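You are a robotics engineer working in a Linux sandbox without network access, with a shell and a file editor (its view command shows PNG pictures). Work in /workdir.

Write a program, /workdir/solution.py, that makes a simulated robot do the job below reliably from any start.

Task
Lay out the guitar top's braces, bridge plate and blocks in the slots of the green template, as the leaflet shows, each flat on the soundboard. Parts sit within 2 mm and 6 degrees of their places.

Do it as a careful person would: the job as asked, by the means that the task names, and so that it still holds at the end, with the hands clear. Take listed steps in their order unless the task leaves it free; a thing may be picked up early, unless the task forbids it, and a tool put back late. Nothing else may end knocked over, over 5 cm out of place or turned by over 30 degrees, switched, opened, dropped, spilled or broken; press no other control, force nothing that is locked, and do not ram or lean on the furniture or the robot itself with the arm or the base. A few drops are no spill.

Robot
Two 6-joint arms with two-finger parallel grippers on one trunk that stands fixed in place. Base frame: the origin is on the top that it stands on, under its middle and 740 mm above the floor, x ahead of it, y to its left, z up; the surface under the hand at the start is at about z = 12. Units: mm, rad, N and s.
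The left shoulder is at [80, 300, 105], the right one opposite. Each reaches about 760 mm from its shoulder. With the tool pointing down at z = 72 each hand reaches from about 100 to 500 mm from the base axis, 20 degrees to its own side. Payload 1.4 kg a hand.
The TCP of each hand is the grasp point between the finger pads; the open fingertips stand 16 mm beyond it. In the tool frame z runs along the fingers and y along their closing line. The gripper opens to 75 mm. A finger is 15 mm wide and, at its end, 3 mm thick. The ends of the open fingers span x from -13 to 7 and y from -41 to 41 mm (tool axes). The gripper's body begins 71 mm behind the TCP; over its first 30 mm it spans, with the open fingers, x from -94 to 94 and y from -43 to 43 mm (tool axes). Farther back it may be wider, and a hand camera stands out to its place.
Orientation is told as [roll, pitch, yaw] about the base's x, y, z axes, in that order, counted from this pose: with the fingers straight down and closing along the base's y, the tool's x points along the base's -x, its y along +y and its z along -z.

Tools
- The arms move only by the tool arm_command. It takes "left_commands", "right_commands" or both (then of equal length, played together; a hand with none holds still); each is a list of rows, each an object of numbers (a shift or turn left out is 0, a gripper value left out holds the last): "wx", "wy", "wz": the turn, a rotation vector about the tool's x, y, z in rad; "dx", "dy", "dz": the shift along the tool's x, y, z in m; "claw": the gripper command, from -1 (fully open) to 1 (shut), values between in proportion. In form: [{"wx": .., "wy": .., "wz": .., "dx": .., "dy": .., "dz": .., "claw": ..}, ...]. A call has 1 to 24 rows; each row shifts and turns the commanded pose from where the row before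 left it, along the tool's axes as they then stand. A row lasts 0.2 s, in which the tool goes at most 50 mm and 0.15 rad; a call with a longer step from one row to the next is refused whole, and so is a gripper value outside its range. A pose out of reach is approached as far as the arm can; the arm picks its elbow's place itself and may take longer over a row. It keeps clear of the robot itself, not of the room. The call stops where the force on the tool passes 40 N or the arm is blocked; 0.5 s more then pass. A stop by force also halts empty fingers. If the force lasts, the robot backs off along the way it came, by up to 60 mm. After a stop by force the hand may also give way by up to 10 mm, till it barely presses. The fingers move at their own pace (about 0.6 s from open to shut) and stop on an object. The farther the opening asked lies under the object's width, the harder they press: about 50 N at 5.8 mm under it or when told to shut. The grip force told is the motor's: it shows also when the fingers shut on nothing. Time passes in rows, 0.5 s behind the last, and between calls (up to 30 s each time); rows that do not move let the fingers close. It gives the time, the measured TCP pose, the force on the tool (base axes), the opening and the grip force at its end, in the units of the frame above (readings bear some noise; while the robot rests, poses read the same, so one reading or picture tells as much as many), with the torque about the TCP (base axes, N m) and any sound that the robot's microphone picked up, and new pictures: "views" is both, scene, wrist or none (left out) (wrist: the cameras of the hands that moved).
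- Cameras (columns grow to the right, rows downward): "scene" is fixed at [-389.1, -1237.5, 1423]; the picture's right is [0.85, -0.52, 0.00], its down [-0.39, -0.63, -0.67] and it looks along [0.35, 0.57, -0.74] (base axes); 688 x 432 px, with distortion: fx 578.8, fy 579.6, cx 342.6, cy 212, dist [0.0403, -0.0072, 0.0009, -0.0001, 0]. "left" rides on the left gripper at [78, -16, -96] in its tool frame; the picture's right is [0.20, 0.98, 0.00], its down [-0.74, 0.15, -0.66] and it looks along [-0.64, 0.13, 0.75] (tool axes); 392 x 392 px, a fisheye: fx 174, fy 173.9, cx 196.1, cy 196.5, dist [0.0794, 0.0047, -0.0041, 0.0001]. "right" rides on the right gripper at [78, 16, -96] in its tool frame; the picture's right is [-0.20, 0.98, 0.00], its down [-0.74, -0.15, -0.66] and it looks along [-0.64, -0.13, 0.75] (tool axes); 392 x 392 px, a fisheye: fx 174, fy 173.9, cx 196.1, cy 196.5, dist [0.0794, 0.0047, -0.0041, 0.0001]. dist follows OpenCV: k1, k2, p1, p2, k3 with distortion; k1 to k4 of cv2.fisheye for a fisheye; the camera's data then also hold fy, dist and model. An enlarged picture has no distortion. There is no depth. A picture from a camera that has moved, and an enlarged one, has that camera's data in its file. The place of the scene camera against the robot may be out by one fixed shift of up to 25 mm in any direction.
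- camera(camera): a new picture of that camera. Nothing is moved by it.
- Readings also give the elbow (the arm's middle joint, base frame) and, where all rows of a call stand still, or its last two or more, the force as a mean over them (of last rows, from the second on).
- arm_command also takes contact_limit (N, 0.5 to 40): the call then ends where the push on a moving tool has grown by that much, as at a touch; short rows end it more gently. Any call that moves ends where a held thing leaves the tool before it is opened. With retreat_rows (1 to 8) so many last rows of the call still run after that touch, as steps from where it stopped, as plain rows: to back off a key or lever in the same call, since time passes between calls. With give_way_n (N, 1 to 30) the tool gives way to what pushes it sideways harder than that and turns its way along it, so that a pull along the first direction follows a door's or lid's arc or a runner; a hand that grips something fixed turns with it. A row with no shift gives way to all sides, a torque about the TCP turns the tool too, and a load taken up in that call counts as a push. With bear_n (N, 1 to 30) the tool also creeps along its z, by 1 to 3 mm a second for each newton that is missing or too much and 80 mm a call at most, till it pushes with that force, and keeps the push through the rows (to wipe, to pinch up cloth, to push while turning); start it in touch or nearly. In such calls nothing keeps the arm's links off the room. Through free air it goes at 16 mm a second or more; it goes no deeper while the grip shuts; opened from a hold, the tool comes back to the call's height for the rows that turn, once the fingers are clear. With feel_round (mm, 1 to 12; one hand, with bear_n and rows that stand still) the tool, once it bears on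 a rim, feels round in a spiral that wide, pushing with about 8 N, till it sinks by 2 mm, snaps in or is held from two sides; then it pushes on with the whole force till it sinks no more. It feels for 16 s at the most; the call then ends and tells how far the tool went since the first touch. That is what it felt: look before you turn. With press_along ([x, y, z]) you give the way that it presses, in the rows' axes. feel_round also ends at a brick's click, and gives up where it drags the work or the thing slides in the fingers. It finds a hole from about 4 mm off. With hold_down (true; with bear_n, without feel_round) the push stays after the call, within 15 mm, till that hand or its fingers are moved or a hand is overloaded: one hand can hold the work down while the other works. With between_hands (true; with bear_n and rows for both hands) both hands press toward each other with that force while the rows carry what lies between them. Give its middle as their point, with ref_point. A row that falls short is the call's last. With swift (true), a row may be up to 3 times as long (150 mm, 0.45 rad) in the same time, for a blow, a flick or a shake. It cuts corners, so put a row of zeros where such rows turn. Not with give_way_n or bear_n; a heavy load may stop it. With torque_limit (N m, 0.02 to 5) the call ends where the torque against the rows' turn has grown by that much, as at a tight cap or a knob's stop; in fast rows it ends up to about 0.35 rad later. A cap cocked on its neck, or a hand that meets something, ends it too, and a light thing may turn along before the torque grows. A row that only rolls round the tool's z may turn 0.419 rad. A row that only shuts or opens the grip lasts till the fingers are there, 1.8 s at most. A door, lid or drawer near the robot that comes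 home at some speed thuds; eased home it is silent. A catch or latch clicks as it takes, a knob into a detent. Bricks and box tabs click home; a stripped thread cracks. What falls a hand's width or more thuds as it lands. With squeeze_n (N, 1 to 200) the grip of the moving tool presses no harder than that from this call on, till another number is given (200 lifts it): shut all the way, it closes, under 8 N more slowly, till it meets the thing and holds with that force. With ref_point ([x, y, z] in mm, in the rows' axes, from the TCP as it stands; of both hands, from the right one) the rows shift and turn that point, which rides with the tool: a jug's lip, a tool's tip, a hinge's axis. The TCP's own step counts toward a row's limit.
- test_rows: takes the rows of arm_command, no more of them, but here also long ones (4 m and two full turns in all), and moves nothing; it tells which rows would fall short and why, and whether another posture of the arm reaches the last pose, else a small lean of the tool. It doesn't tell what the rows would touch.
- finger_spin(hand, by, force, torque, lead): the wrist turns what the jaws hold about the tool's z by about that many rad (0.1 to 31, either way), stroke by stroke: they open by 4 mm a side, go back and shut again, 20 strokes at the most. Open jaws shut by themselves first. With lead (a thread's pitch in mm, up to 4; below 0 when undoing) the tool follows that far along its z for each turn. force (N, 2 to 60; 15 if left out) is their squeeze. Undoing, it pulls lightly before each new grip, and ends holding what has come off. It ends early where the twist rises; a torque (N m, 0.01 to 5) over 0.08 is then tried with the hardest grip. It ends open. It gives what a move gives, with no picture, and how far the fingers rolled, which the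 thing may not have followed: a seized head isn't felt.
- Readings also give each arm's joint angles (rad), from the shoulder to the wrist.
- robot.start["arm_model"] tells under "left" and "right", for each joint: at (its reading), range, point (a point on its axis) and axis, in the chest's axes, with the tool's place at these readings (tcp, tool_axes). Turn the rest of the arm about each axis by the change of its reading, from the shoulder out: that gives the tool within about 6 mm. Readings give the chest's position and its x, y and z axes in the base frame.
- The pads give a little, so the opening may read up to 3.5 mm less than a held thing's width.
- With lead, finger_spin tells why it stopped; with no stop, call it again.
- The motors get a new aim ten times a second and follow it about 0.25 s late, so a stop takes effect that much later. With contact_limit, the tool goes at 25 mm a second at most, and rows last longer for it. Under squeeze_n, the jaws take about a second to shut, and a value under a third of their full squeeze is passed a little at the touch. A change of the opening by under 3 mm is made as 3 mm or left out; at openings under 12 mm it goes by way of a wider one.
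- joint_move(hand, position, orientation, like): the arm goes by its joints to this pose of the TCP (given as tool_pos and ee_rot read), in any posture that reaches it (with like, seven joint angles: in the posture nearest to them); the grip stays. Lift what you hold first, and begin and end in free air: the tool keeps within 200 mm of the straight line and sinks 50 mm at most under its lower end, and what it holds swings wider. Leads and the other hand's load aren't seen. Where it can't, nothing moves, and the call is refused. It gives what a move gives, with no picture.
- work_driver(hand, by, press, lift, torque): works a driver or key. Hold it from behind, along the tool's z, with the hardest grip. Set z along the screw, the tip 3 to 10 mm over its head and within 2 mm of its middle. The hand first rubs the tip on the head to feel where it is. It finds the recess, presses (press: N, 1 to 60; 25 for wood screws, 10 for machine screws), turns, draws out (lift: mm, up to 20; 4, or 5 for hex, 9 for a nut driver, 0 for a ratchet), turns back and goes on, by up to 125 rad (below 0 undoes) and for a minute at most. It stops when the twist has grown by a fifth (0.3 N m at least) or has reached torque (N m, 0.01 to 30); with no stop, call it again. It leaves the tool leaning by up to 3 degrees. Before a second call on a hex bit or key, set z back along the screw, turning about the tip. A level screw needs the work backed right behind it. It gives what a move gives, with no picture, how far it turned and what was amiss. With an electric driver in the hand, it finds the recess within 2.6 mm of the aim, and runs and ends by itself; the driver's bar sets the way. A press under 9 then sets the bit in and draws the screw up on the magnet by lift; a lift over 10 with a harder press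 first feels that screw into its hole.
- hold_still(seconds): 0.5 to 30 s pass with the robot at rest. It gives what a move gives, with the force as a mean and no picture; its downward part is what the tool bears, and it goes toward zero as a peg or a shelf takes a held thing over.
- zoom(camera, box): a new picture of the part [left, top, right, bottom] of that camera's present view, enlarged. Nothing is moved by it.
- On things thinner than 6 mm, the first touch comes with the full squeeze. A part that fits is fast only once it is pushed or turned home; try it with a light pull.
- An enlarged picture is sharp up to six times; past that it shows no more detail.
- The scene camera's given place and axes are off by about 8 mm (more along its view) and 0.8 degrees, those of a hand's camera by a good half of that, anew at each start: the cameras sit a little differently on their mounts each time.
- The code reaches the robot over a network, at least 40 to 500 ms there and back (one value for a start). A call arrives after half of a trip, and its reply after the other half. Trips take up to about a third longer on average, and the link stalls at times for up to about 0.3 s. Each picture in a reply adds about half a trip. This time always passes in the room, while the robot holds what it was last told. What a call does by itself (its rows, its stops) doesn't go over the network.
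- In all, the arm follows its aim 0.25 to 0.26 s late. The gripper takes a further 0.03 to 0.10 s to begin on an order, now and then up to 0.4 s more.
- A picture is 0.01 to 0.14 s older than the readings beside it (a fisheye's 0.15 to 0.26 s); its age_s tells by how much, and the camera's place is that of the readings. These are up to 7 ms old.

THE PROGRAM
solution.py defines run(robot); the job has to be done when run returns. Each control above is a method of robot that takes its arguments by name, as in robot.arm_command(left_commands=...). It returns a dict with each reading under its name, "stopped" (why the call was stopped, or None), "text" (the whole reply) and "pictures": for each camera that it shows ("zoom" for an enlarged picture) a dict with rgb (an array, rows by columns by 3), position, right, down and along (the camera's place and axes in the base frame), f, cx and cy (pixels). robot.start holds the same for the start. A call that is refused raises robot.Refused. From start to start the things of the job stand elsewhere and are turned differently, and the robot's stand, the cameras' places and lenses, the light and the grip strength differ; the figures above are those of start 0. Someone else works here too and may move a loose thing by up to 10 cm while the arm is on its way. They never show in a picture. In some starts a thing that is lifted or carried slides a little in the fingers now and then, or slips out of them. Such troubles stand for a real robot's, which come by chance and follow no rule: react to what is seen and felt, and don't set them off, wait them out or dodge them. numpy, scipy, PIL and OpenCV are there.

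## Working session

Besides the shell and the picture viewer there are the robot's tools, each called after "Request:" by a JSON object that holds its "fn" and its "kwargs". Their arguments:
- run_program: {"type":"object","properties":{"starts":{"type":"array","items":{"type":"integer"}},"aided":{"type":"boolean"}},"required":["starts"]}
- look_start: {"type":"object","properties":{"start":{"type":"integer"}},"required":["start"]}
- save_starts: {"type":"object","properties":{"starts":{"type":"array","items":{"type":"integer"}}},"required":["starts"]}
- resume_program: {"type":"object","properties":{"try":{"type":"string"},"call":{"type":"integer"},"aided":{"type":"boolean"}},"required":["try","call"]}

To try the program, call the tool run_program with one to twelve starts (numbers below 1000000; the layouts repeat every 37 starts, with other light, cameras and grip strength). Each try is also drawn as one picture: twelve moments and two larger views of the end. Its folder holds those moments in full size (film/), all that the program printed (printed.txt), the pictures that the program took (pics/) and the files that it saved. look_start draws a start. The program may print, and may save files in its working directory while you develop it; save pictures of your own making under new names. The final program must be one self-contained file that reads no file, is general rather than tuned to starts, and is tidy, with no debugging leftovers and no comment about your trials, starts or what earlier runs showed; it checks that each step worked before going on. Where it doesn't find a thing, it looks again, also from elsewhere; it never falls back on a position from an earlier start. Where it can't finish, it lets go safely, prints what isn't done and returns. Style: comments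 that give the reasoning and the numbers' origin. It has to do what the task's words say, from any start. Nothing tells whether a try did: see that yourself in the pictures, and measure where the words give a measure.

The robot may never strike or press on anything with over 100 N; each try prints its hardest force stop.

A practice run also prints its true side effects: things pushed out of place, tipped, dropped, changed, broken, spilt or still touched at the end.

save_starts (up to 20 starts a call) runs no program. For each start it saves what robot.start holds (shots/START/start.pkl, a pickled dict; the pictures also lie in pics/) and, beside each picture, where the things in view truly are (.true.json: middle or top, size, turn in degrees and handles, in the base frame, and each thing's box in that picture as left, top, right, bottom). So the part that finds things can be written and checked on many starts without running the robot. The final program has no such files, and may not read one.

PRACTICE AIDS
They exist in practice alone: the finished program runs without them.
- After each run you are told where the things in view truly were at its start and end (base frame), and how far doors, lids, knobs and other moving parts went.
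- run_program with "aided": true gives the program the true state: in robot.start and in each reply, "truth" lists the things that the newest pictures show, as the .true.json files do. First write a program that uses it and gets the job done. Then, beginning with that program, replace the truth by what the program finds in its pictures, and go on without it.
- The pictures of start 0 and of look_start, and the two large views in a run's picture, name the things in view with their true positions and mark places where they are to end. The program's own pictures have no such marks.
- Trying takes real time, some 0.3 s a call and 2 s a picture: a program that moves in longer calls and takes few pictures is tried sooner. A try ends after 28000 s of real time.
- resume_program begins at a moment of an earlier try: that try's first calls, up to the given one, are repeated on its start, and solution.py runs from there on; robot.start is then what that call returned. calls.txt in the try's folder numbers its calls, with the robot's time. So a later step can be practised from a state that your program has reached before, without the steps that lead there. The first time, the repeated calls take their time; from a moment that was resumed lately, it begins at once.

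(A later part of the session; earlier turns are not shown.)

```bash
cd /workdir && mkdir -p dev/src_066 && cp src/* dev/src_066/ && cat src/80_job*
```

```text
# ----------------------------------------------------------------------------------------------
# The job
# ----------------------------------------------------------------------------------------------

Way = collections.namedtuple("Way", "arm grasps seat")  # the grasps with which an arm can seat a part
Carry = collections.namedtuple("Carry", "cost arm grasp goal", defaults=(np.inf, None, None, None))


def cheapest(carries):
    return min(carries, key=lambda carry: carry.cost, default=Carry())


def thinned(grasps, count):
    """About so many of the grasps: all of the best, and ever fewer of the worse."""
    if len(grasps) <= count:
        return grasps
    return grasps[np.unique(np.geomspace(1, len(grasps), count).round().astype(int)) - 1]


def next_stance(stance):
    """The stance to bring a part into: upright, or first onto its side if it is upside down."""
    return next(other for other in stance.shape.stances if other.up @ stance.up >= 0)


def resting(taken, stance):
    """The pose in which a part, taken up in one stance, is let go to lie in another.

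    A hand cannot swing a low part through a full right angle, but gravity does the last 14 degrees.
    """
    short = 0.25 * (not stance.shape.tall) * stance.pose[:3, :3] @ taken.up
    rest = aligning(UP + short, UP) @ stance.pose
    return shift(z=-lowest(stance.shape, rest)) @ rest


def off_floor(grasps, rest):
    """Those of the grasps that keep the hand off the floor while the part rests like this."""
    balls = hand_balls(grasps[0].stance.width)
    return grasps[(place_each(rest @ inverse(grasps.grip), balls[:, :3])[..., 2] - balls[:, 3]).min(1) > -2.5]


class Job(Handler):
    """Decides which hand takes which part where."""

    RELAY_COST = 3.0  # of laying a part down and taking it anew, in the units of a grasp's cost
    DETOUR_COST = 100.0  # of doing so where it cannot yet be seated from
    AWKWARD_COST = 4.5  # a grasp that costs more meets a small part so slantwise that it may topple it

    def __init__(self, robot):
        super().__init__(robot)
        self.draws = collections.Counter()  # how often the part for each slot was drawn nearer

    def ways_to_seat(self, part, slot):
        ways = []
        for arm, seat in itertools.product(self.arms, slot.seats):
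            pose, grasps = self.template_pose @ seat, grasps_of(part.shape.stances[0], True)
            grasps = grasps[self.can_put(arm, part, pose, grasps)]
            leads = np.mean([self.can_lead(arm, part, pose, grasps.grip, lead) for lead in part.shape.leads], 0)
            grasps.cost += 2 * (1 - leads) + 4 * np.maximum(0.4 - arm.room(arm.solve(pose @ grasps.tool)), 0)
            if leads.any():
                ways.append(Way(arm, best_first(grasps[leads > 0]), seat))
        return ways

    def ways_to_raise(self, stance):
        """Ways to swing a toppled part into its next stance."""
        rest = resting(stance, next_stance(stance))
        swings = [off_floor(grasps_of(each, False), rest) for each in stance.shape.stances_at(stance.pose)]
        return [Way(arm, grasps[grasps.square], None) for arm in self.arms for grasps in swings if grasps.square.any()]

    def holds(self, part, slack):
        """Pairs of an arm and grasps with which it can take a part from where it lies."""
        holds = []
        for arm, stance in itertools.product(self.arms, part.stances):
            grasps = grasps_of(stance, False)
            grasps = grasps[arm.room(arm.solve(part.pose @ grasps.tool)) > 0.05]
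            grasps = best_first(np.concatenate([grasps[grasps.square], thinned(grasps[~grasps.square], 3000)]))
            holds.append((arm, grasps[self.can_take(arm, part, part.pose, grasps, slack)]))
        return [(arm, grasps) for arm, grasps in holds if len(grasps)]

    def get_at(self, part, slot):
        """Holds on a part, closer to tall things if need be. Where all are awkward, draw it nearer and give None."""
        awkward = []
        for slack in (0, 10, 20):
            holds = self.holds(part, slack)
            if any(grasps.cost[0] < self.AWKWARD_COST for _, grasps in holds):
                return holds
            if self.draws[slot] < 4 and self.draw_nearer(part, slack):
                self.draws[slot] += 1
                return None
            awkward = awkward or holds
        return awkward

    def free_spots(self, part, rest):
        """Poses for a part that rests like this on bare bench, and a cost for how tight it is there."""
        space, cells = self.space, self.space.cells
        vacated = part.shape.distance(place(inverse(part.pose), cells + 3 * UP)) < 18
        vacated &= part.lowest < 4 and not part.served
        room = np.minimum.reduce([distance_transform_edt(space.bare | vacated, space.CELL) - space.CELL / 2,
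                                  space.distance_to_board(cells), space.distance_to_parts(cells, part),
                                  space.distance_to_base(cells)])
        reach = np.min([norm(cells - arm.linkage.foot) for arm in self.arms], 0)
        handy = (170 < reach) & (reach < 560) & (norm(cells) > 175) & (cells[..., 0] > 20)  # and clear of the mast
        middles = cells[(room > 15) & handy]
        yaws = np.radians(np.arange(0, 360, 10)) + self.random.uniform(0, 1, (len(middles), 1))
        spots = flat_pose(middles[:, :1], middles[:, 1:2], 0, yaws).reshape(-1, 4, 4) @ rest
        margins = space.look_up(room, place_each(spots, part.shape.outline)).min(1)
        chosen = self.random.permutation(np.flatnonzero(margins > 12))[:2000]
        return spots[chosen], (np.maximum(30 - margins[chosen], 0) / 10) ** 2

    def best_grasps(self, check, arm, part, spots, grasps):
        """For each spot, the cost of the best grasp that passes a check (infinite if none does), and that grasp."""
        grasps = thinned(grasps, 40)
        reached = arm.room(arm.solve(lifted(part.shape, spots)[:, None] @ inverse(grasps.grip))) > 0.15
        costs, best = np.full(len(spots), np.inf), np.zeros(len(spots), int)
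        for _ in range(3):
            rows = np.flatnonzero(reached.any(1) & (costs == np.inf))
            best[rows] = reached[rows].argmax(1)
            reached[rows, best[rows]] = False
            costs[rows] = np.where(check(arm, part, spots[rows], grasps[best[rows]]), grasps.cost[best[rows]], np.inf)
        return costs, grasps[best]

    def plan_relay(self, part, holds, stance, ways):
        """Where to lay a part in a stance so that it can go on from there, or at least lies nearer to both arms."""
        rest = resting(holds[0][1][0].stance, stance)
        spots, costs = self.free_spots(part, rest)
        settled = spots @ inverse(rest) @ stance.pose
        onward = [self.best_grasps(self.can_take, way.arm, part, settled, way.grasps)[0]
                  for way in (ways if stance.upright else self.ways_to_raise(stance))]
        detour = self.DETOUR_COST + np.max([norm(spots[:, :3, 3] - arm.linkage.foot) for arm in self.arms], 0) / 20
        costs += np.min([detour, *onward], 0) + norm(spots[:, :3, 3] - part.middle) / 500 + self.RELAY_COST
        carries = []
        for arm, grasps in holds:
            grasps = off_floor(grasps, rest)
            if len(grasps):
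                extras, best = self.best_grasps(self.can_put, arm, part, spots, grasps)
                carries += [Carry(cost + extra / 2, arm, grasp, spot)
                            for cost, extra, grasp, spot in zip(costs, extras, best, spots) if extra < np.inf]
        return cheapest(carries)

    def is_free(self, part, spot):
        """Look whether a spot is still bare."""
        covered = self.space.bare & (part.shape.distance(place(inverse(spot), self.space.cells)) < 5)
        self.take_in(self.look_with_either(place(spot, part.shape.corners), 230).look())
        return self.space.bare[covered].all()

    def relay(self, part, holds, stance, ways, limit=np.inf):
        """Move a part to a better place on the bench, if that can be done at a cost under the limit."""
        for _ in range(8):
            carry = self.plan_relay(part, holds, stance, ways)
            if carry.cost >= limit:
                break
            log('plan relay', part.shape.name, limit, carry.cost, carry.arm.side, carry.grasp.square, carry.grasp.cost, pp(carry.grasp.tool), carry.grasp.stance.width, pp(carry.goal))  #DEV
            if self.is_free(part, carry.goal):
                self.pick(carry.arm, part, carry.grasp)
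                self.lay_down(carry.arm, carry.goal)
                if carry.grasp.stance.up @ stance.up < 1:  # it may have fallen over again
                    self.lose(part)
                return True
        return False

    def put_away(self, arm, ways=()):
        """Lay the held part down wherever there is room."""
        held = np.rec.array([(np.eye(4), arm.grip, arm.stance, 0, 0, False, 0)], GRASP)
        carry = self.plan_relay(arm.part, [(arm, held)], arm.stance, ways)
        if carry.arm is None:
            raise Setback(f"no room to lay the {arm.part.shape.name} down")
        self.lay_down(arm, carry.goal)

    def plan_handover(self, part, giver, grasps):
        """How the other hand can take a bar from the giver, across the next side: a carry and that hand's grasp.

        The bar is held out half way round, so that each hand leans 45 degrees to its own side.
        """
        taker, count, stance = self.other(giver), 20000, next_stance(grasps[0].stance)
        gives, takes = (self.random.choice(each[each.square], count).view(np.recarray)
                        for each in (grasps, grasps_of(stance, False)))
        middles = self.random.uniform((180, -150, 75, 0), (450, 150, 120, 2 * np.pi), (count, 4))
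        poses = flat_pose(*middles.T) @ aligning(stance.up + grasps[0].stance.up, UP)
        wrists = [place_each(poses @ each.tool, arm.linkage.wrist_in_tool[None])[:, 0]
                  for arm, each in ((giver, gives), (taker, takes))]
        apart = (wrists[0] - wrists[1])[:, 1]
        spacing = abs(gives.tool[:, 0, 3] - takes.tool[:, 0, 3])
        costs = gives.cost + takes.cost - abs(apart) / 100 - np.minimum(spacing, 60) / 10
        rows = np.flatnonzero((apart * np.sign(giver.linkage.foot[1]) > 200) & (spacing > 40))
        rows = rows[self.can_put(giver, part, poses[rows], gives[rows])
                    & self.can_take(taker, part, poses[rows], takes[rows])]
        return [(Carry(costs[row], giver, gives[row], poses[row]), takes[row]) for row in rows]

    def hand_over(self, part, holds, ways):
        """Turn a toppled bar that is too long to be taken by its ends, if both hands can get at it."""
        plans = [plan for arm, grasps in holds if grasps.square.any() for plan in self.plan_handover(part, arm, grasps)]
        if plans:
            carry, grasp = min(plans, key=lambda plan: plan[0].cost)
            log('plan handover', part.shape.name, len(plans), carry.cost, carry.arm.side, pp(carry.grasp.tool), pp(grasp.tool), pp(carry.goal))  #DEV
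            self.pick(carry.arm, part, carry.grasp)
            self.travel(carry.arm, carry.arm.solve(carry.goal @ inverse(carry.arm.grip)))
            self.pick(self.other(carry.arm), part, grasp)
            self.put_away(self.other(carry.arm), ways)
        return bool(plans)

    def advance(self, part, slot):
        """Carry a part once: to its slot if that can be done, else to a better place. Tells whether it was the slot."""
        barred = slot is UPPER_SLOT and LOWER_SLOT in self.open_slots()
        if self.sits(part, slot) and not barred:
            return True
        if part.shape.thin and part.rubs < 3 and abs(self.offsets(part, slot)).max() < 8:
            part.rubs += 1
            self.rub_home(part, self.nearest_seat(part, slot))
            return True
        part.pose = shift(z=max(-part.lowest, 0)) @ part.pose  # it cannot lie in the bench, as it may seem to
        ways, stance, part.rubs = self.ways_to_seat(part, slot), part.stances[0], 0
        if not ways:
            raise Setback(f"no hand gets to the slot of the {part.shape.name}")
        if not stance.upright:
            print(f"The {part.shape.name} has to be set upright.")
        direct = cheapest(Carry(grasp.cost, arm, grasp, seat)
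                          for arm, grasps, seat in ways if stance.upright and not part.served and not barred
                          for grasp in grasps[self.can_take(arm, part, part.pose, grasps)][:1])
        holds = self.get_at(part, slot) if direct.cost > self.RELAY_COST + 1 else []
        if holds is None:
            return False
        if holds and self.relay(part, holds, next_stance(stance), ways, direct.cost):
            return False
        if holds and not stance.upright and (self.relay(part, holds, stance, ways, self.DETOUR_COST)
                                             or self.hand_over(part, holds, ways)
                                             or self.relay(part, holds, stance, ways)):
            return False
        if direct.arm is None:
            raise Setback(f"no way to move the {part.shape.name}")
        log('plan direct', part.shape.name, direct.cost, direct.arm.side, pp(direct.grasp.grip))  #DEV
        self.pick(direct.arm, part, direct.grasp)
        self.seat_part(direct.arm, direct.goal)
        return True

    def free_hands(self):
        """Lift the empty hands, and lay down what is still held; where there is no room, just under the hand."""
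        for arm in sorted(self.arms, key=lambda arm: arm.part is not None):
            for attempt in range(6):
                with contextlib.suppress(Setback):
                    if arm.part is not None and attempt < 4:
                        arm.lift(lifted(arm.part.shape, arm.part.pose) @ inverse(arm.grip))
                        self.put_away(arm)
                    elif arm.part is not None:
                        arm.lower(shift(z=LOW_THINGS - arm.part.lowest) @ arm.tool, LOW_THINGS + 10)
                        self.let_go(arm)
                    elif arm.tool[2, 3] < 130:
                        self.let_go(arm)
                    break

    def loose(self, slot):
        """The nearest known part that would fit a slot and sits in none."""
        seat = self.template_pose @ slot.seat
        return min((part for part in self.parts if part.shape is slot.shape and part.slot is None),
                   key=lambda part: norm(seat[:3, 3] - part.middle), default=None)

    def find(self, slot):
        """A part for a slot. Search where one of its kind was lost; if then none is known, the whole bench afresh."""
        near = self.lost.pop(slot.shape, None)
        if near is not None:
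            self.doubt(near, 130)
        if near is not None or self.loose(slot) is None:
            self.search([slot.shape], near)
        if self.loose(slot) is None:
            self.doubt(self.template_pose[:3, 3], 2000)
            self.search([slot.shape], near)
        return self.loose(slot)

    def review(self, part, slot):
        """See what has come of carrying a part to a slot."""
        if norm((part.middle - self.nearest_seat(part, slot)[:3, 3])[:2]) < 20:
            self.inspect(part, slot)
        else:
            self.lose(part)
        if slot is UPPER_SLOT:  # its notch may have tipped the lower cross brace; then it has to come off again
            for lower in [other for other in self.parts if other.slot is LOWER_SLOT]:
                self.inspect(lower, LOWER_SLOT)
            if LOWER_SLOT in self.open_slots():
                part.slot = None
                self.find(slot)

    def open_slots(self):
        return [slot for slot in SLOTS if all(part.slot is not slot for part in self.parts)]

    def due_slots(self):
        """The open slots in the leaflet's order. The upper cross brace waits for the lower, or first makes way."""
        slots, upper = self.open_slots(), self.loose(UPPER_SLOT)
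        if LOWER_SLOT not in slots:
            return slots
        in_the_way = [UPPER_SLOT] if upper and TEMPLATE_HEIGHT in self.floor_under(upper.corners) else []
        return in_the_way + [slot for slot in slots if slot is not UPPER_SLOT]

    def fill_slots(self):
        """Get a part into each open slot, starting afresh from what is seen after each setback."""
        patience = dict.fromkeys(SLOTS, 30)  # a carry takes one from it, a setback three
        while slot := next((slot for slot in self.due_slots() if patience[slot] > 0), None):
            self.mind_bumps()
            part = self.find(slot)
            if part is None:
                patience[slot] = 0
                continue
            log('=====', SLOTS.index(slot), slot.shape.name, pp(part.pose))  #DEV
            self.arms[0].send([self.arms[0].aim]); checkpoint(self)  #DEV
            try:
                patience[slot] -= 1
                if not self.advance(part, slot):
                    continue
            except Setback as setback:
                log('SETBACK', sys.exc_info()[1])  #DEV
                print(f"Setback with the {slot.shape.name}: {setback}.")
                patience[slot] -= 2
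                self.free_hands()
            self.review(part, slot)

    def work(self):
        """Fill the slots in the leaflet's order, check them all, and go over what is amiss again."""
        self.begin()
        self.search(SHAPES)
        for slot in SLOTS:
            if slot.shape.tall:  # a block that is not known could be knocked over by what is carried past
                self.find(slot)
        compare(self.parts)  #DEV
        for _ in range(3):
            self.fill_slots()
            log('===== check')  #DEV
            for part in sorted((part for part in self.parts if part.slot), key=lambda part: SLOTS.index(part.slot)):
                self.review(part, part.slot)
            if not self.open_slots():
                break

    def withdraw(self):
        for arm in self.arms * 2:
            with contextlib.suppress(Setback):
                self.park(arm)


def run(robot):
    job = Job(robot)
    job = restore(robot)[0] or job  #DEV
    try:
        job.work()
    except Setback as setback:
        print(f"Stopped: {setback}.")
    job.withdraw()
    left = [slot.shape.name for slot in job.open_slots()]
    print(f"Not in their slots: {', '.join(left)}." if left else "All parts sit in their slots.")
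```

```bash
cd /workdir && cat src/60_survey*
```

```text
# ----------------------------------------------------------------------------------------------
# Getting to know the bench
# ----------------------------------------------------------------------------------------------

class Part:
    """A part of the kit that was found, with its pose in the base frame."""

    def __init__(self, shape, pose, served=False):
        self.shape, self.pose = shape, shape.right_way_up(pose)
        self.served = served  # whether it may lie on or against a stand
        self.slot = None  # once it was seen to sit in one
        self.rubs = 0  # how often it was pushed toward one

    @property
    def stances(self):
        return self.shape.stances_at(self.pose)

    @property
    def level(self):
        return abs(self.pose[2, :3]).max() > np.cos(0.06)

    @property
    def solid(self):
        return moved_planes(self.shape.planes, self.pose)

    @property
    def corners(self):
        return place(self.pose, self.shape.corners)

    @property
    def lowest(self):
        return self.corners[:, 2].min()

    @property
    def middle(self):
        return place(self.pose, self.shape.middle)


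class Survey:
    """Moves the arms about, and finds the template and the parts with the hands' cameras."""

    OVER_BLOCKS = 85.0
    # For the first, second and third close look at a patch: its slant, and the share of an outline that
    # has to fit. The first is strict, to keep other kits' things out; later ones allow for shade and glare.
    CLOSE_LOOKS = ((0.6, 0.8), (-0.5, 0.73), (0.0, 0.62))

    def __init__(self, robot):
        self.robot = robot
        self.arms = [Arm(robot, side) for side in ("left", "right")]
        self.space = Space(self.arms)
        self.parts = self.space.parts
        self.template = Template()
        self.calibration = None
        self.random = self.space.random
        self.patches = []  # of wood colour, not yet explained
        self.examined = []  # patches that showed no missing part, once for each close look
        self.seen_from = np.full(self.space.bare.shape, np.inf)  # the least distance from which each cell was seen
        self.lost = {}  # by shape, where a part was last missed
        self.spilt = False  # whether a part may have come to lie on the work board

    @property
    def template_pose(self):
        return self.calibration.template_pose

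    def other(self, arm):
        return self.arms[arm is self.arms[0]]

    def nearest_first(self, point):
        return sorted(self.arms, key=lambda arm: norm(arm.linkage.foot - point))

    def park(self, arm):
        if norm(arm.q - arm.folded()) > 0.2:
            arm.follow(self.space.route(arm, arm.folded()), rest=0)

    def travel(self, arm, posture, floor=LOW_THINGS):
        """Take an arm to a posture by a free way, with the other one folded away unless it holds out a part."""
        if self.other(arm).part is None:
            self.park(self.other(arm))
        arm.follow(self.space.route(arm, posture, floor), 25 if arm.part else 35)
        if norm((arm.tool - arm.frames(posture)[-1])[:3, 3]) > 5:
            arm.settle()
            arm.follow([posture])

    def mind_bumps(self):
        """Give up, rather than do harm, where an arm keeps running into things that it does not see."""
        for arm in self.arms:
            if len(arm.bumps) > 12:  # each stop leaves two
                raise Setback(f"the {arm.side} arm keeps meeting obstacles")

    def look_at(self, arm, points, distance, toward=UP, spin=None):
        for posture in self.space.viewpoints(arm, np.atleast_2d(points), distance, toward, spin, self.OVER_BLOCKS)[:3]:
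            with contextlib.suppress(Setback):
                return self.travel(arm, posture, self.OVER_BLOCKS)
        raise Setback("no place to look from")

    def look_round(self, arm):
        """Swing a folded arm round, and note the free space and the bench's colour. Gives the views."""
        views, cells = [], self.space.cells
        for azimuth in np.linspace(1.5, -0.9, 5):
            arm.follow([arm.folded(azimuth, 1.5)])
            views.append(arm.look())
        arm.follow([arm.folded()], rest=0)
        around = cells[(norm(cells - arm.linkage.foot) < 500) & (cells[..., 0] > 0)]
        colours = np.vstack([sample(view.rgb, view.project(around))[view.shows(around)] for view in views])
        bench = colours[bench_like(colours, arm.bench_warmth)]
        if len(bench):
            arm.bench_hue, arm.bench_warmth = np.median(tint(bench)), np.median(warmth(bench))
        for view in views:
            view.anchor(arm)
            self.space.carve(view, doubt=0.08)  # an uncalibrated hand is some degrees off
        return views

    def begin(self):
        """Fold the arms, look all round, and calibrate on the template."""
        if self.calibration: return  #DEV
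        for arm in self.arms:
            mounted = arm.find_mount()
            drawn_in = arm.FOLDED + arm.q * [1, 0, 0, 0, 0, 1]
            arm.follow([drawn_in, arm.folded()])
            if not mounted and not arm.find_mount():
                raise Setback(f"the {arm.side} camera does not show its fingers")
        sweep = [(arm, view) for arm in self.arms for view in self.look_round(arm)]
        self.space.refresh()
        scene = View(self.robot.camera(camera="scene")["pictures"]["scene"])
        for view in [scene, *sorted((view for _, view in sweep), key=lambda v: -(greenness(v.rgb) > 0.15).sum())[:3]]:
            if self.calibrate(self.template.search(view, (300, 0), 600, np.radians(np.arange(0, 360, 4)))[0]):
                break
        else:
            raise Setback("the template was not found")
        self.space.forget()
        self.space.refresh(self.template_pose)
        for arm, view in sweep:
            view.anchor(arm)
            self.take_in(view)
            keep('sweep', view)  #DEV

    def calibrate(self, guess):
        """Sight the template with both arms from several sides. Tells whether it is where guessed."""
        self.calibration = Calibration(self.arms, guess)
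        for arm in self.nearest_first(guess[:3, 3]):
            inward = unit(arm.linkage.foot - guess[:3, 3])
            for distance, slant, spin in ((350, 0.5, 0), (240, 0.3, 1.5), (300, 0.9, -1.5), (220, 0.3, 0)):
                pose = self.template_pose
                with contextlib.suppress(Setback):
                    self.look_at(arm, place(pose, (20, 0, 0)), distance, unit(UP + slant * inward), spin)
                    view = arm.zoom(place(pose, self.template.points), least=0.5)
                    self.calibration.add(view, self.sight_template([view], 45))
                    self.calibration.solve()
            if not self.calibration.sightings[arm.side]:
                return False
        return True

    def sight_template(self, views, doubt=5):
        self.template.solids = [part.solid for part in self.parts if part.slot is None]
        self.template.filled = [part.slot for part in self.parts if part.slot]
        fit = self.template.find(views, self.template_pose, doubt)
        keep('sight', views, fit)  #DEV
        log('sight', views[0].side, fit.share, fit.count, tw(inverse(self.template_pose) @ fit.pose))  #DEV
        if fit.share < 0.6 or fit.count < 50:
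            raise Setback("the template does not show")
        return fit

    def pin(self, views):
        """Correct views from one place so that they show the template just where it is known to be."""
        motion = self.template_pose @ inverse(self.sight_template(views).pose)
        for view in views:
            view.correct(motion)

    def floor_under(self, points, margin=0.0):
        """The height of the bench, or of the work board or the template for points within `margin` mm of these."""
        beyond = self.template.look_up(self.template.beyond_outline, place(inverse(self.template_pose), points), 1e3)
        on_board = self.space.distance_to_board(points) < margin
        return np.select([beyond < margin, on_board], [TEMPLATE_HEIGHT, BOARD_HEIGHT])

    def within_reach(self, points):
        return (np.min([norm(points - arm.linkage.foot) for arm in self.arms], 0) < 760) & (points[..., 0] > -30)

    def solids(self, but=None):
        """What may hide a part: the other parts, the hand that holds it, the work board, and the walls of a slot."""
        board = [(x, y, z) for x, y in itertools.product(*np.transpose(BOARD)[:2]) for z in (0, BOARD_HEIGHT)]
        sheet = [(x, y, z) for x, y in OUTLINE[::4] for z in (0, TEMPLATE_HEIGHT - 3.5)]
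        under = self.template_pose @ shift(z=-TEMPLATE_HEIGHT)
        return ([part.solid for part in self.parts if part is not but]
                + [solid for arm in self.arms if arm.part for solid in gripper_solids(arm.tool, arm.opening)]
                + [moved_planes(hull_planes(points), under) for points in (board, sheet)])

    def wood_in(self, view, where=True):
        """A view's wood masks, and the patches in it that belong to no known part.

        The work board has wood colours of its own, so only a view that is pinned to it is searched there.
        """
        masks, pinned = wood_masks(view), view.correction is not None
        pixels = np.stack(np.meshgrid(*map(np.arange, view.size)), -1)
        bottom, middle, top = (view.on_level(pixels, z) for z in (0, BOARD_HEIGHT, TEMPLATE_HEIGHT))
        floors = np.where(self.floor_under(top, 3) == TEMPLATE_HEIGHT, TEMPLATE_HEIGHT, self.floor_under(middle, 3))
        plain = where & (floors == 0) & (self.floor_under(bottom, 3) == 0)  # where no wood is to be expected
        if pinned:
            board = (floors == BOARD_HEIGHT) & (self.floor_under(middle, -2) == BOARD_HEIGHT) & view.clear_pixels(2)
            if board.any():  # it has the parts' hue, but is darker
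                brighter = view.rgb[board, 1] > 1.2 * np.median(view.rgb[board, 1])
                masks["pale"][board] *= brighter | bleached(view.rgb, 0.93)[board]
            green = self.template.look_up(self.template.within_green, place(inverse(self.template_pose), top)) > 2
            plain |= board | green
        mm_per_pixel, patches = norm(middle - view.eye) / view.focal[0], []
        for wood in ("pale", "red"):
            wooden = masks[wood] > 0.5
            new = wooden & (plain | (floors > 0) * (pinned and wood == "red"))
            for part in self.parts:
                new[new] = ~hidden(view.eye, bottom[new], [part.solid], 2 if part.slot else 4)
            seeds = distance_transform_edt(new) > np.maximum(1, 1.2 / mm_per_pixel) * pinned  # less slivers at edges
            masks[wood][wooden & ~new] = 0.5
            if seeds.any():  # a patch is followed 6 mm into the wood that belongs there, and across the slots
                span = 14 * pinned
                around = distance_transform_edt(~seeds) * mm_per_pixel < 6 + span
                near = distance_transform_edt(around) * mm_per_pixel > span
                patches += patches_in(view, wood, wooden & near & (plain | pinned), floors * pinned)
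        return masks, [patch for patch in patches if self.within_reach(patch.middle)
                       and (pinned or np.median(self.space.distance_to_board(patch.points)) > 7)]

    def take_in(self, view):
        """Note the free space, the bare bench and the wood that a wide view shows. Gives the wood's patches."""
        if self.spilt and norm(view.eye - self.template_pose[:3, 3]) < 450:
            with contextlib.suppress(Setback):
                self.pin([view])
        cells, (masks, patches) = self.space.cells, self.wood_in(view, ground_mask(view))
        distances = norm(cells - view.eye)
        better = ((distances < np.minimum(2.2 * view.eye[2], np.maximum(self.seen_from, 330)))
                  & (sample(view.clear_pixels(10).astype(np.float32), view.project(cells)) > 0.9))
        around = np.array([(x, y, 0) for x in (-3.3, 0, 3.3) for y in (-3.3, 0, 3.3)])
        if better.any():
            self.space.bare[better] = sample(masks["bench"], view.project(cells[better][:, None] + around)).min(1) > 0.5
            self.seen_from[better] = distances[better]
        self.space.carve(view)
        self.space.refresh(self.template_pose)
        self.patches += patches
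        keep('take_in', view, [(p.wood, p.points) for p in patches])  #DEV
        return patches

    def explained(self, patch):
        loose = [part.solid for part in self.parts if part.slot is None]
        return hidden(patch.eye, patch.points, loose, 6 + patch.distance / 40).mean() > 0.8

    def look_with_either(self, points, distance, toward=UP):
        """Look at points with the nearer empty hand, or else with the other. Gives the arm that does."""
        for arm in self.nearest_first(points.mean(0)):
            if arm.part is None:
                with contextlib.suppress(Setback):
                    self.look_at(arm, points, distance, toward)
                    return arm
        raise Setback("no place to look from")

    def side_view(self, a, b, slant, lengthwise=0.0):
        """The way from which to see the top and the handier side and end of a part that lies from a to b."""
        inward = min((arm.linkage.foot - (a + b) / 2 for arm in self.arms), key=norm)
        inward *= np.sign(norm(inward) - 230)  # close to its foot an arm can only look from farther out
        across, along = (way * np.sign(dot(way, inward)) for way in (unit(np.cross(b - a, UP)), unit(b - a)))
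        return unit(UP + slant * across + lengthwise * along)

    def same_patch(self, patch, others):
        """The one of the other patches that shows the same thing."""
        near = [other for other in others if patch.gap(other) < 30 and not self.explained(other)]
        if not near:
            raise Setback("the patch has gone")
        return min(near, key=patch.gap)

    def look_closely(self, patch, slant):
        """Gives the arm that has looked at a patch, its view, and the missing shapes that fit, each with its fit."""
        for spare in (0, 50, 100):  # step back while the patch runs out of the picture
            a, b = patch.ends(self.random)
            ends = np.array([a, b]) + np.outer((-spare, spare), unit(b - a))
            arm = self.look_with_either(ends, 190 + 0.3 * norm(ends[1] - ends[0]), self.side_view(a, b, slant))
            overview = arm.look()
            wide = self.same_patch(patch, self.take_in(overview))
            view = arm.zoom(grown(np.vstack([wide.points, ends]) if spare else wide.points, 12))
            view.correct(overview.correction)
            masks, patches = self.wood_in(view)
            close = self.same_patch(wide, patches)
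            patch.points = close.points
            if view.shows(grown(close.ends(self.random), 5)).all():
                shapes = dict.fromkeys(LOWER_CROSS if shape.notch else shape for shape in self.missing() + [SPACER])
                return arm, view, recognise(view, masks[patch.wood], close, shapes, self.solids(), self.random)
        raise Setback("the patch runs out of the picture")

    def examine(self, patch, slant, least):
        """Find out what makes a patch, and add it to the known parts if it is a missing one."""
        self.examined.append(patch)
        arm, view, found = self.look_closely(patch, slant)
        if not found or found[0][1].share < least:
            return
        part = Part(found[0][0], found[0][1].pose)
        if part.shape is not SPACER and (part.pose[2, 2] < 0.98 or patch.floor > 1):
            # What seems to have toppled, or to lie on the work board, has to look so from another side too.
            arm, second, again = self.look_closely(patch, 0.0 if slant else 0.6)
            spread, rivals = (3, 3, 3, 0.02, 0.02, 0.02), {}
            for other, entries in ((second, found), (view, again)):
                for shape, fit in entries[:3]:
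                    check = Silhouette(shape, self.solids()).refit([other], fit.pose, spread, spread, self.random)
                    if fit.share + check.share > 2 * least:
                        rivals[Part(shape, fit.pose)] = (fit.error + check.error) / 2 + oddness(fit.pose)
            log('confirmed', [(p.shape.name, round(float(e), 2), pp(p.pose)[2:5]) for p, e in rivals.items()])  #DEV
            if not rivals:
                return
            part = min(rivals, key=rivals.get)
        if part.shape.notch:
            part = self.tell_cross_brace(arm, part)
        if part.shape is SPACER:
            self.examined += [patch] * (len(self.CLOSE_LOOKS) - 1)
        elif part.shape in self.missing():
            self.examined.pop()  # what is left of the patch is another thing
            self.adopt(arm, part)

    def adopt(self, arm, part):
        on_bench = not self.floor_under(part.corners).any()
        part.served = on_bench and part.shape.thin
        if on_bench and part.level and not part.served and part.lowest < 8:
            self.calibration.add_level(arm, part.middle * [1, 1, 0] + part.lowest * UP, 3)
        self.parts.append(part)
        self.space.flat |= part.shape.distance(place(inverse(part.pose), self.space.cells)) < 30
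        self.space.refresh(self.template_pose)

    def lose(self, part):
        """Forget a part that is not where it was thought to be."""
        self.parts.remove(part)
        self.lost[part.shape] = part.middle
        self.space.bare &= part.shape.distance(place(inverse(shift(z=-part.lowest) @ part.pose), self.space.cells)) > 30

    def doubt(self, point, radius):
        """Forget what was seen of the bench round a point, so that a search looks there again."""
        self.spilt |= self.space.distance_to_board(point) < radius
        self.seen_from[norm((self.space.cells - point)[..., :2]) < radius] = np.inf
        self.examined = [patch for patch in self.examined if norm(patch.middle - point) > radius + 70]
        self.patches = []

    def tell_cross_brace(self, arm, part):
        """Which cross brace lies there and in which pose, by its notch. One in its foot shows only from aslant."""
        places = place(part.pose, [(NOTCH_X, 0, 8), (-NOTCH_X, 0, 8)])
        for slant in (None, 0.9, -0.9):
            if slant:
                arm = self.look_with_either(places, 190, self.side_view(*places, slant))
            view = arm.zoom(grown(places, 20))
            outline = Silhouette(part.shape, self.solids())
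            seen = fit_edges(outline, [view], part.pose, (4, 2, 1), (0.1, 3, 1, 0.01, 0.01, 0.01))
            signs = notch_signs(view, seen.pose)
            log('notch', signs.ravel(), pp(seen.pose))  #DEV
            keep('notch', view, seen.pose)  #DEV
            second, first = np.sort(signs.ravel())[-2:]
            face, end = np.unravel_index(signs.argmax(), (2, 2))
            if first > max(0.08, 2.5 * second):
                return Part((LOWER_CROSS, UPPER_CROSS)[face], part.pose @ turn(2, np.pi * end))
        raise Setback("the notch of a cross brace does not show")

    def missing(self):
        shapes = [slot.shape for slot in SLOTS]
        for part in self.parts:
            shapes.remove(part.shape)
        return shapes

    def search(self, shapes, near=None):
        """Look for missing parts of these shapes.

        Look twice at each patch of wood, then where the bench was seen worst, then at each patch again.
        """
        cells = self.space.cells
        for _ in range(80):
            self.mind_bumps()
            woods = {shape.wood for shape in self.missing() if shape in shapes}
            self.patches = [patch for patch in self.patches if not self.explained(patch)]
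            if not woods:
                break
            here = min((arm.tool[:3, 3] for arm in self.arms), key=lambda point: point[2]) if near is None else near
            looks = {patch: sum(patch.gap(other) < 15 or patch is other for other in self.examined)
                     for patch in self.patches if patch.wood in woods}
            fewest = min(looks.values(), default=len(self.CLOSE_LOOKS))
            on_bench = (distance_transform_edt(~self.space.bare) < 6) | (self.floor_under(cells) > 0)
            on_bench &= self.within_reach(cells)
            poorly_seen = cv2.blur((on_bench & (self.seen_from > 380)).astype(np.float32), (15, 15)) * on_bench
            with contextlib.suppress(Setback):
                if fewest > 1 and poorly_seen.max() > 0.04:
                    target = cells.reshape(-1, 3)[(poorly_seen / (norm(cells - here) + 200)).argmax()]
                    self.seen_from[(norm(cells - target) < 80) & (self.seen_from > 380)] = 380
                    log('explore', target)  #DEV
                    self.take_in(self.look_with_either(target[None], 260).look())
                elif fewest < len(self.CLOSE_LOOKS):
                    nearest = min((patch for patch in looks if looks[patch] == fewest),
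                                  key=lambda patch: norm(patch.middle - here) + patch.distance)
                    self.examine(nearest, *self.CLOSE_LOOKS[fewest])
                else:
                    break
        self.calibration.solve()
```

```bash
cd /workdir && cat src/35_parts*; grep -v "glide off\|\] box\|settle\|sight \|CHECKPOINT\|FOUND" runs/066_start1008/log.txt | cut -c1-220 | head -70
```

```text
# ----------------------------------------------------------------------------------------------
# Seeing the wooden parts
# ----------------------------------------------------------------------------------------------

def tint(rgb):
    """A hue that neither shade nor the bench's grain changes: pale wood lies some 0.07 over the bench's."""
    return np.log(rgb + 5) @ np.array([-0.65, 1, -0.35], np.float32)


def warmth(rgb):
    """On the bench and on pale wood 0.28 to 0.44 once the white is balanced; on grey things 0.27 less."""
    return np.log(rgb + 5) @ np.array([1, 0, -1], np.float32)


def redness(rgb):
    """On red wood 0.15 or more over the bench's: dark pieces differ by their hue, bright ones by their warmth."""
    return warmth(rgb) / 5 - tint(rgb)


def bleached(rgb, share=0.85):
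    """The brightest pixels: in strong light pale wood loses its colour there."""
    return rgb[..., 1] > share * np.percentile(rgb[..., 1], 99.8)


def bench_like(rgb, usual_warmth):
    """The wall may have the bench's hue too, but not half its warmth."""
    return (abs(tint(rgb) + 0.045) < 0.055) & (warmth(rgb) > usual_warmth - 0.14)


def wood_masks(view):
    """How much each pixel looks like pale wood, red wood and bare bench (0 to 1)."""
    rgb = cv2.GaussianBlur(view.rgb, (0, 0), 0.8 if view.lens else 1.3)
    hue, warm, clear = tint(rgb), warmth(rgb), view.clear_pixels(2)
    bench = clear & bench_like(rgb, view.bench_warmth)
    usual_hue, usual_warmth = view.bench_hue, view.bench_warmth
    if bench.mean() > 0.1:  # the work board may pass for the bench, but its hue lies half way to pale wood's
        usual_hue, usual_warmth = min(np.median(hue[bench]), usual_hue + 0.005), np.median(warm[bench])
    hue, grey = hue - usual_hue, (warm < usual_warmth - 0.17) & ~bleached(rgb)
    pale = np.clip((hue - 0.02) / 0.03, 0, 1) * ~grey * (greenness(rgb) < 0.05)
    red = np.clip(((warm - usual_warmth) / 5 - hue - 0.06) / 0.05, 0, 1)
    return {"pale": (pale * clear).astype(np.float32), "red": (red * clear).astype(np.float32),
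            "bench": ((1 - pale) * (1 - red) * (clear & ~grey & (hue < 0.05))).astype(np.float32)}


class Silhouette:
    """The outline of a part, less what the given solids hide."""

    def __init__(self, shape, solids=()):
        self.shape, self.solids = shape, solids

    def edges(self, view, pose):
        points, ways, outward = self.shape.contour(place(inverse(pose), view.eye))
        use = view.shows(place(pose, points), self.solids)
        return points[use], ways[use], outward[use]

    def judge(self, profiles, inner, outer):
        change = slope_of(profiles)
        slope = np.hypot(change.mean(-1), 3 * (change[..., 1] - change[..., 0]))
        if self.shape.wood == "red":
            faded = np.clip((inner[..., 1] - 150) / 700, 0, 0.07)  # in strong light its red burns out
            return slope, (redness(inner) > 0.14 - faded) & (redness(inner) - redness(outer) > 0.06)
        step = tint(inner) - tint(outer)
        # A shaded flank runs into its own shadow on the bench, and only the hue tells where.
        slope = np.hypot(slope, 15 * (145 - np.maximum(inner, outer)[..., 1]).clip(0) * slope_of(tint(profiles)))
        wooden = (abs(tint(inner) - 0.05) < 0.085) & ((warmth(inner) > 0.03) | bleached(inner)) & (slope > 0.6)
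        apart = (step > 0.025) | (step < -0.08) | (warmth(inner) - warmth(outer) > 0.12)
        return slope, wooden * np.where(apart, 1, 0.15 * (outer[..., 1] < 0.8 * inner[..., 1]))

    def match(self, view, mask, poses, reach, every=1):
        """For each pose, the share of the outline that has wood `reach` mm inside and none outside."""
        use, outward = self.shape.rim(place_each(inverse(poses), view.eye[None])[:, 0])
        use, outward, points = use[:, ::every], outward[:, ::every], self.shape.edge_points[::every]
        inner, outer = (sample(mask, view.project(place_each(poses, points + way * outward)))
                        for way in (-reach, reach))
        return (use * inner * (1 - outer)).sum(1) / use.sum(1)

    def search(self, view, mask, poses, spread, random):
        """Improve the best of the poses by ever smaller random steps."""
        for scale, reach in ((1, 3), (0.5, 2.5), (0.25, 1.5), (0.12, 1), (0, 0.7)):
            pixels_per_mm = view.focal[0] / norm(poses[0, :3, 3] - view.eye)
            soft = cv2.GaussianBlur(mask, (0, 0), 0.6 * reach * pixels_per_mm)
            best = poses[np.argsort(-self.match(view, soft, poses, reach, 2))[:5]]
            poses = np.array([*best, *(pose @ from_twist(twist) for pose in best
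                                       for twist in random.normal(size=(30, 6)) * spread * scale)])
        return poses[0]

    def refit(self, views, pose, spread, wider, random):
        """Fit it near a pose; if that fits badly, search for it within the wider spread."""
        fit = min((fit_edges(self, views, pose, reaches, spread) for reaches in ((1, 0.6), (4, 2.5, 1.5, 1, 0.6))),
                  key=lambda fit: fit.error)  # the wide reach alone may catch the edge of a slot behind the part
        for _ in range(3):
            if fit.share < 0.85:
                starts = np.array([pose @ from_twist(twist) for twist in random.normal(size=(400, 6)) * wider])
                mask = wood_masks(views[-1])[self.shape.wood]
                start = self.search(views[-1], mask, starts, np.divide(wider, 2), random)
                other = fit_edges(self, views, start, (3, 1.5, 1, 0.6), wider, pose)
                fit = other if other.error < 0.7 * fit.error else fit
        return fit


class Patch:
    """A patch of wood colour in a view, laid out on the level of what lies on the floor there."""

    def __init__(self, view, wood, pixels, floor):
        self.wood, self.eye, self.floor = wood, view.eye, floor
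        self.points = view.on_level(pixels[::len(pixels) // 400 + 1], floor + (7 if wood == "pale" else 20))
        self.middle = self.points.mean(0)
        self.distance = norm(self.middle - self.eye)
        self.area = len(pixels) * (self.distance / view.focal[0]) ** 2

    def gap(self, other):
        """How far most of this patch lies from another of the same wood."""
        return np.median(norm(self.points[::4, None] - other.points[::4]).min(1)) if self.wood == other.wood else np.inf

    def ends(self, random):
        """The ends of its longest straight stretch: two parts that touch make one patch."""
        a, b = self.points[random.integers(len(self.points), size=(2, 80))]
        near = norm(np.cross(self.points[:, None] - a, unit(b - a))) < (11 if self.wood == "pale" else 40)
        points = self.points[near[:, (near.sum(0) * (norm(b - a) > 5)).argmax()]]
        way = np.linalg.svd(points - points.mean(0), full_matrices=False)[2][0]
        along = (points - points.mean(0)) @ way
        return points.mean(0) + np.outer([along.min(), along.max()], way)


def patches_in(view, wood, where, floors):
    """The patches in a mask that are of a size to be a part. `floors` has the floor's height for each pixel."""
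    count, labels, stats, _ = cv2.connectedComponentsWithStats(where.astype(np.uint8))
    patches = [Patch(view, wood, np.argwhere(labels == label)[:, ::-1], floors[labels == label].mean())
               for label in range(1, count) if stats[label, cv2.CC_STAT_AREA] >= 8]
    return [patch for patch in patches if (120 if wood == "pale" else 500) < patch.area < 25000]


def usual_rests(shape):
    """How a part mostly lies: a rotation, a height over the floor, and the doubts of height, roll and pitch."""
    if shape.thin:
        # The narrow flat brace may have slid off its stand and lean against it.
        doubts = [(2, 0.005, 0.02), (2, 0.4, 0.02)] if shape is FLAT_BRACE else [(2, 0.005, 0.005)]
        return [(np.eye(4), lift, doubt) for lift in (0, STAND_HEIGHT) for doubt in doubts]
    return [(stance.pose @ shift(*shape.middle), 0, (2, 0.005, 0.005)) for stance in shape.stances
            if stance.up.sum() > 0 and stance is shape.stances_at(stance.pose)[0]]


def odd_rests(shape):
    """The same for a part that has fallen across or against other things."""
    if shape.tall:
        return [(rotation, 5, (4, 0.25, 0.25)) for rotation, _, _ in usual_rests(shape) * 3]
    rolls = np.radians([0, 0, 30, 60, 90, 90, 120, 150, 180])
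    return [(turn(0, roll), 5, (4, 0.25, 10 / shape.length)) for roll in rolls]


def oddness(pose):
    """A charge on a fit's error for a part that is not level, since most are."""
    return min(4 * (1 - abs(pose[2, 2])), 0.45) + 0.2 * (pose[2, 2] < -0.5)


def recognise(view, mask, patch, shapes, solids, random):
    """Which of the shapes may make a patch in an enlarged view: pairs of a shape and its fit, best first."""
    a, b = patch.ends(random)
    shapes = [shape for shape in shapes if shape.wood == patch.wood
              and (shape.wood == "red" or abs(norm(b - a) - shape.length) < 12 + 0.1 * shape.length + patch.floor)]
    count, heading, found = 300, np.arctan2(b[1] - a[1], b[0] - a[0]), []
    whole = [(a + b) / 2]
    # Two blocks that overlap in the view make one patch, so its halves are tried too.
    sides = np.sign((patch.points - patch.points.mean(0)) @ (b - a))
    halves = [patch.points[sides == side].mean(0) for side in (-1, 1) if patch.wood == "red"]
    for rests, centres in ((usual_rests, whole), (usual_rests, halves), (odd_rests, whole)):
        for shape, centre in itertools.product(shapes, centres):
            outline = Silhouette(shape, solids)
            for rotation, lift, (sway, roll, pitch) in rests(shape):
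                rotation = frame(rotation[:3, :3], (0, 0, 0))
                yaws = heading + np.pi * np.arange(count) + random.normal(0, 4 / shape.length, count)
                if shape.tall:
                    yaws = random.uniform(0, np.pi, count)
                heights = random.normal(patch.floor + lift + abs(rotation[2, :3]) @ shape.size / 2, sway, (count, 1))
                middles = view.eye + (centre - view.eye) * (view.eye[2] - heights) / (view.eye[2] - a[2])
                poses = (flat_pose(*random.normal(middles, (3, 3, 0)).T, yaws) @ turn(1, random.normal(0, pitch, count))
                         @ turn(0, random.normal(0, roll, count)) @ rotation @ shift(*-shape.middle))
                spread = np.array([(2.5, 2.5, sway), (roll / 2, pitch / 2, 4 / shape.length)])
                spread = (spread @ abs(rotation[:3, :3])).ravel()
                start = outline.search(view, mask, poses, spread, random)
                fit = fit_edges(outline, [view], start, (4, 2, 1.2, 0.8, 0.5), 2 * spread + 0.005)
                if fit.count > 20:
                    found.append((shape, fit))
        found.sort(key=lambda entry: entry[1].error + oddness(entry[1].pose))
        if found and found[0][1].share > 0.8:
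            break
    log('recognise', patch.wood, patch.middle.round(), round(norm(b - a)), [(s.name, round(float(f.error), 2), round(float(f.share), 2), pp(f.pose)[2:5].tolist()) for s, f in found[:3]])  #DEV
    keep('recognise', view, patch.points, patch.wood, [(s, f.pose) for s, f in found[:1]], mask.astype(np.float16), patch.floor, solids)  #DEV
    return [(shape, fit) for shape, fit in found if fit.share > 0.55]


def notch_signs(view, pose):
    """How much a cross brace's look changes where a notch may be: (top, foot) by (at -x, at +x)."""
    side = np.sign(place(inverse(pose), view.eye)[1]) * LOWER_CROSS.width / 2
    steps = np.arange(-14, 14.1, 0.5)
    signs = np.zeros((2, 2))
    top = [(y, LOWER_CROSS.height) for y in (-2, 0, 2)] if pose[2, 2] > 0.7 else [(side, z) for z in (10, 11.5, 13)]
    for row, lines in enumerate((top, [(side, z) for z in (3, 4.5, 6)])):
        for column, x in enumerate((NOTCH_X, -NOTCH_X)):
            points = place(pose, [[(x + step, y, z) for step in steps] for y, z in lines])
            rgb = sample(view.rgb, view.project(points)).mean(0)
            looks = gaussian_filter1d(np.c_[np.log(rgb[:, 1] + 5), 3 * tint(rgb)], 2, axis=0)
            change = norm(looks - np.median(looks[abs(steps) > 8], 0))
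            signs[row, column] = np.percentile(change[abs(steps) < 6], 75) - change[abs(steps) > 8].mean()
    return signs
[734] restored /workdir/runs/063_start1008/cp/734.pkl 0.2
[734] ===== 7 short finger brace [228.6 -194.8 21.5 -35.5 -0.5 135.1]
[735] plan direct short finger brace 0.0 right [1. -0. 22. 180. 0. -0.]
[739] track short finger brace 0.56 29 [-0.7 0.1 1.6 -0.6 1.5 -0.4] z 22.78
[739] SETBACK the short finger brace is not where it was
[748] track short finger brace 0.71 74 [3.2 -5. 5. -23.9 -2.1 -0.1] z 19.95
[748] INSPECT short finger brace 2 [3.2 5.4 7.2]
[753] track short finger brace 0.26 41 [0.2 -0.5 3.1 4.1 0.1 0.1] z 17.98
[753] INSPECT short finger brace 3 [0.3 1.4 3.4]
[757] track short finger brace 0.25 46 [0.9 -0.9 1.9 -1.8 -3.3 0.3] z 16.82
[757] INSPECT short finger brace 4 [0.9 1. 3.2]
[762] track short finger brace 0.29 75 [0.1 -0.3 2.9 6.5 0.1 0.4] z 17.86
[762] INSPECT short finger brace 5 [0.2 1.8 3.4]
[762] RIVALS [(2.23, 0.71, np.float64(-23.9)), (3.91, 0.26, np.float64(4.1)), (4.01, 0.25, np.float64(-1.8)), (3.9, 0.29, np.float64(6.5)), (1.47, 0.84, np.float64(-131.6)), (2.68, 0.63, np.float64(-85.5)), (2.85, 0.54, 
[762] ===== 7 short finger brace [229.6 -194.5 26.4 -131.6 -0.5 135. ]
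[763] plan relay short finger brace 100.0 7.08 right False 3.09 [6.1 -14.5 3.6 80.9 -7.4 -159.9] 12.0 [24. -490.1 3.5 -90. 0. -89.3]
[770] track short finger brace 0.95 40 [-1.8 -1. 1.8 0. 0.3 -0.3] z 25.89
[772] track short finger brace 1.0 40 [-0.6 -0.8 0.7 0.5 -0. -0.1] z 25.98
[776] floor at 18.44 part 19.41 [19.] rise -0.56 planned 13.6 False
[779] shut 0.0 [1.5 -0.2 -0.5 0.1 0.5 -0.3]
[779] SETBACK the fingers missed the short finger brace
[789] track short finger brace 0.65 68 [0.4 -0.4 1.9 4.4 0.3 0.1] z 16.87
[789] INSPECT short finger brace 2 [0.5 1.4 2.3]
[789] ===== 8 long tone bar [332.5 -598. 2.4 -0.2 -0.2 96.9]
[790] plan direct long tone bar 0.0 right [1. -0. 22.5 180. 0. -0. ]
[794] track long tone bar 0.86 57 [0.7 -2.4 0.4 -0.2 0. -0.2] z 2.86
[796] track long tone bar 0.99 72 [1.6 -0.7 -0.4 -0. -0.1 0.1] z 2.46
[800] floor at 1.97 part 2.45 [0.] rise -0.48 planned 8.84 True
[806] shut 6.0 [1.8 0.7 0.1 0. 0.3 0. ]
[808] track long tone bar 0.98 40 [-0.3 0.2 0.1 -0.4 -0.2 0.5] z 46.91
[814] track long tone bar 0.95 39 [-0. 0. 0. 0.1 0. -0.1] z 25.97
[818] rim at 3.33 [-3.3 2.3 3.3 0.2 -0. 0.2]
[820] side [[-1.7 0.5 -0.6] [-0.1 4. 22.2]] F [-0. -2. 2.]
[821] end [[-0.3 -1. -5. ] [2.1 -0.4 23.5]] F [-6. 1. 5.]
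[823] home [[0.8 -0.5 -0. ] [0.8 -0.8 -0.6]] F [-1. 1. 6.]
[823] OFF long tone bar [0.8 0.7 -0.3] [1. 1.3 6.3] tips 5.95
[832] track long tone bar 0.98 118 [0.2 -0.1 0.1 0. 0. 0.1] z 15.0
[832] INSPECT long tone bar 2 [0.2 0.2 0.1]
[832] ===== 9 short tone bar [147.1 -556.6 0.6 0.4 -0. -173.4]
[833] plan direct short tone bar 0.0 right [1. -0. 22.5 180. 0. -0. ]
[837] track short tone bar 0.97 61 [0.2 0.2 1. 0.1 0.2 0.4] z 1.55
[839] track short tone bar 0.98 62 [1.1 -0.2 0.4 0. 0.1 -0.1] z 1.94
[842] floor at 2.3 part 1.94 [0.] rise 0.36 planned 8.3 True
[844] shut 6.0 [-0.7 1.2 -0.6 -0.1 -0.2 -0. ]
[846] track short tone bar 1.0 36 [-0.2 0.2 0.1 -0.2 -0.3 0.4] z 46.02
[851] track short tone bar 0.97 35 [-0. 0. 0. -0.1 -0.1 0. ] z 26.21
[856] rim at 2.81 [-3.9 2.1 2.8 0. 0.2 -0. ]
[858] side [[-2.7 1.5 0. ] [-1.5 3. 17.2]] F [-2. -3. 2.]
[859] end [[-0.2 -0.4 -2.7] [1.6 0.2 18.6]] F [-7. -0. 4.]
[861] home [[0.8 0.5 -0.1] [0.8 0.1 -0.5]] F [2. 1. 4.]
[861] OFF short tone bar [0.8 -0.3 -0.3] [-2.3 0.6 3.6] tips 6.0
[871] track short tone bar 0.94 102 [0.2 -0.6 0.5 -0.1 0. 0. ] z 15.43
[871] INSPECT short tone bar 2 [0.2 0.7 0.6]
[871] ===== 10 transverse bar [147.8 246.2 1.8 0.1 0.4 78.1]
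[872] plan relay transverse bar inf 3.49 left True 0.21 [-5.1 0. 16.7 180. -15. -0. ] 12.0 [220. 120. 0. 0. 0. 174.1]
[880] track transverse bar 1.0 92 [-0.8 -1.6 -0.4 -0. -0.2 -0.1] z 1.35
[882] track transverse bar 1.0 92 [0.2 -0.3 -0.1 0. -0. 0. ] z 1.28
[886] floor at 2.03 part 1.29 [0.] rise 0.74 planned 1.29 True
[888] shut 11.0 [0.7 1.2 -0.9 -0.2 0.4 -0.3]
[890] track transverse bar 1.0 47 [-0. -0.1 0. 0.3 -0.5 -0.3] z 47.29
[899] laid True [1.6 1.2 1.6 0.4 -0.5 0.3]
[902] ===== 10 transverse bar [218.5 119.3 0.8 0. 0. 174.6]
[903] plan direct transverse bar 0.09 right [2.3 0. 23.4 180. -10. 180. ]
[909] track transverse bar 0.95 72 [-0.8 1.1 -0.6 -0.2 -0.1 -0.2] z 0.14
[911] track transverse bar 0.94 75 [2.5 -0.4 0.2 0. 0.1 0.3] z 0.35
[916] floor at 0.09 part 0.35 [0.] rise -0.27 planned 6.8 True
[922] shut 11.0 [0.8 1.9 -0. -0.3 -0. 0.2]
[924] track transverse bar 0.92 44 [-2.1 -0.2 0.1 0.3 -0. 0.2] z 46.08
[930] track transverse bar 0.96 46 [-0.2 -0. 0. 0. 0.1 0.2] z 27.31
[936] rim at 0.94 [2.8 1.2 0.9 -0.2 -0.4 0.2]
```

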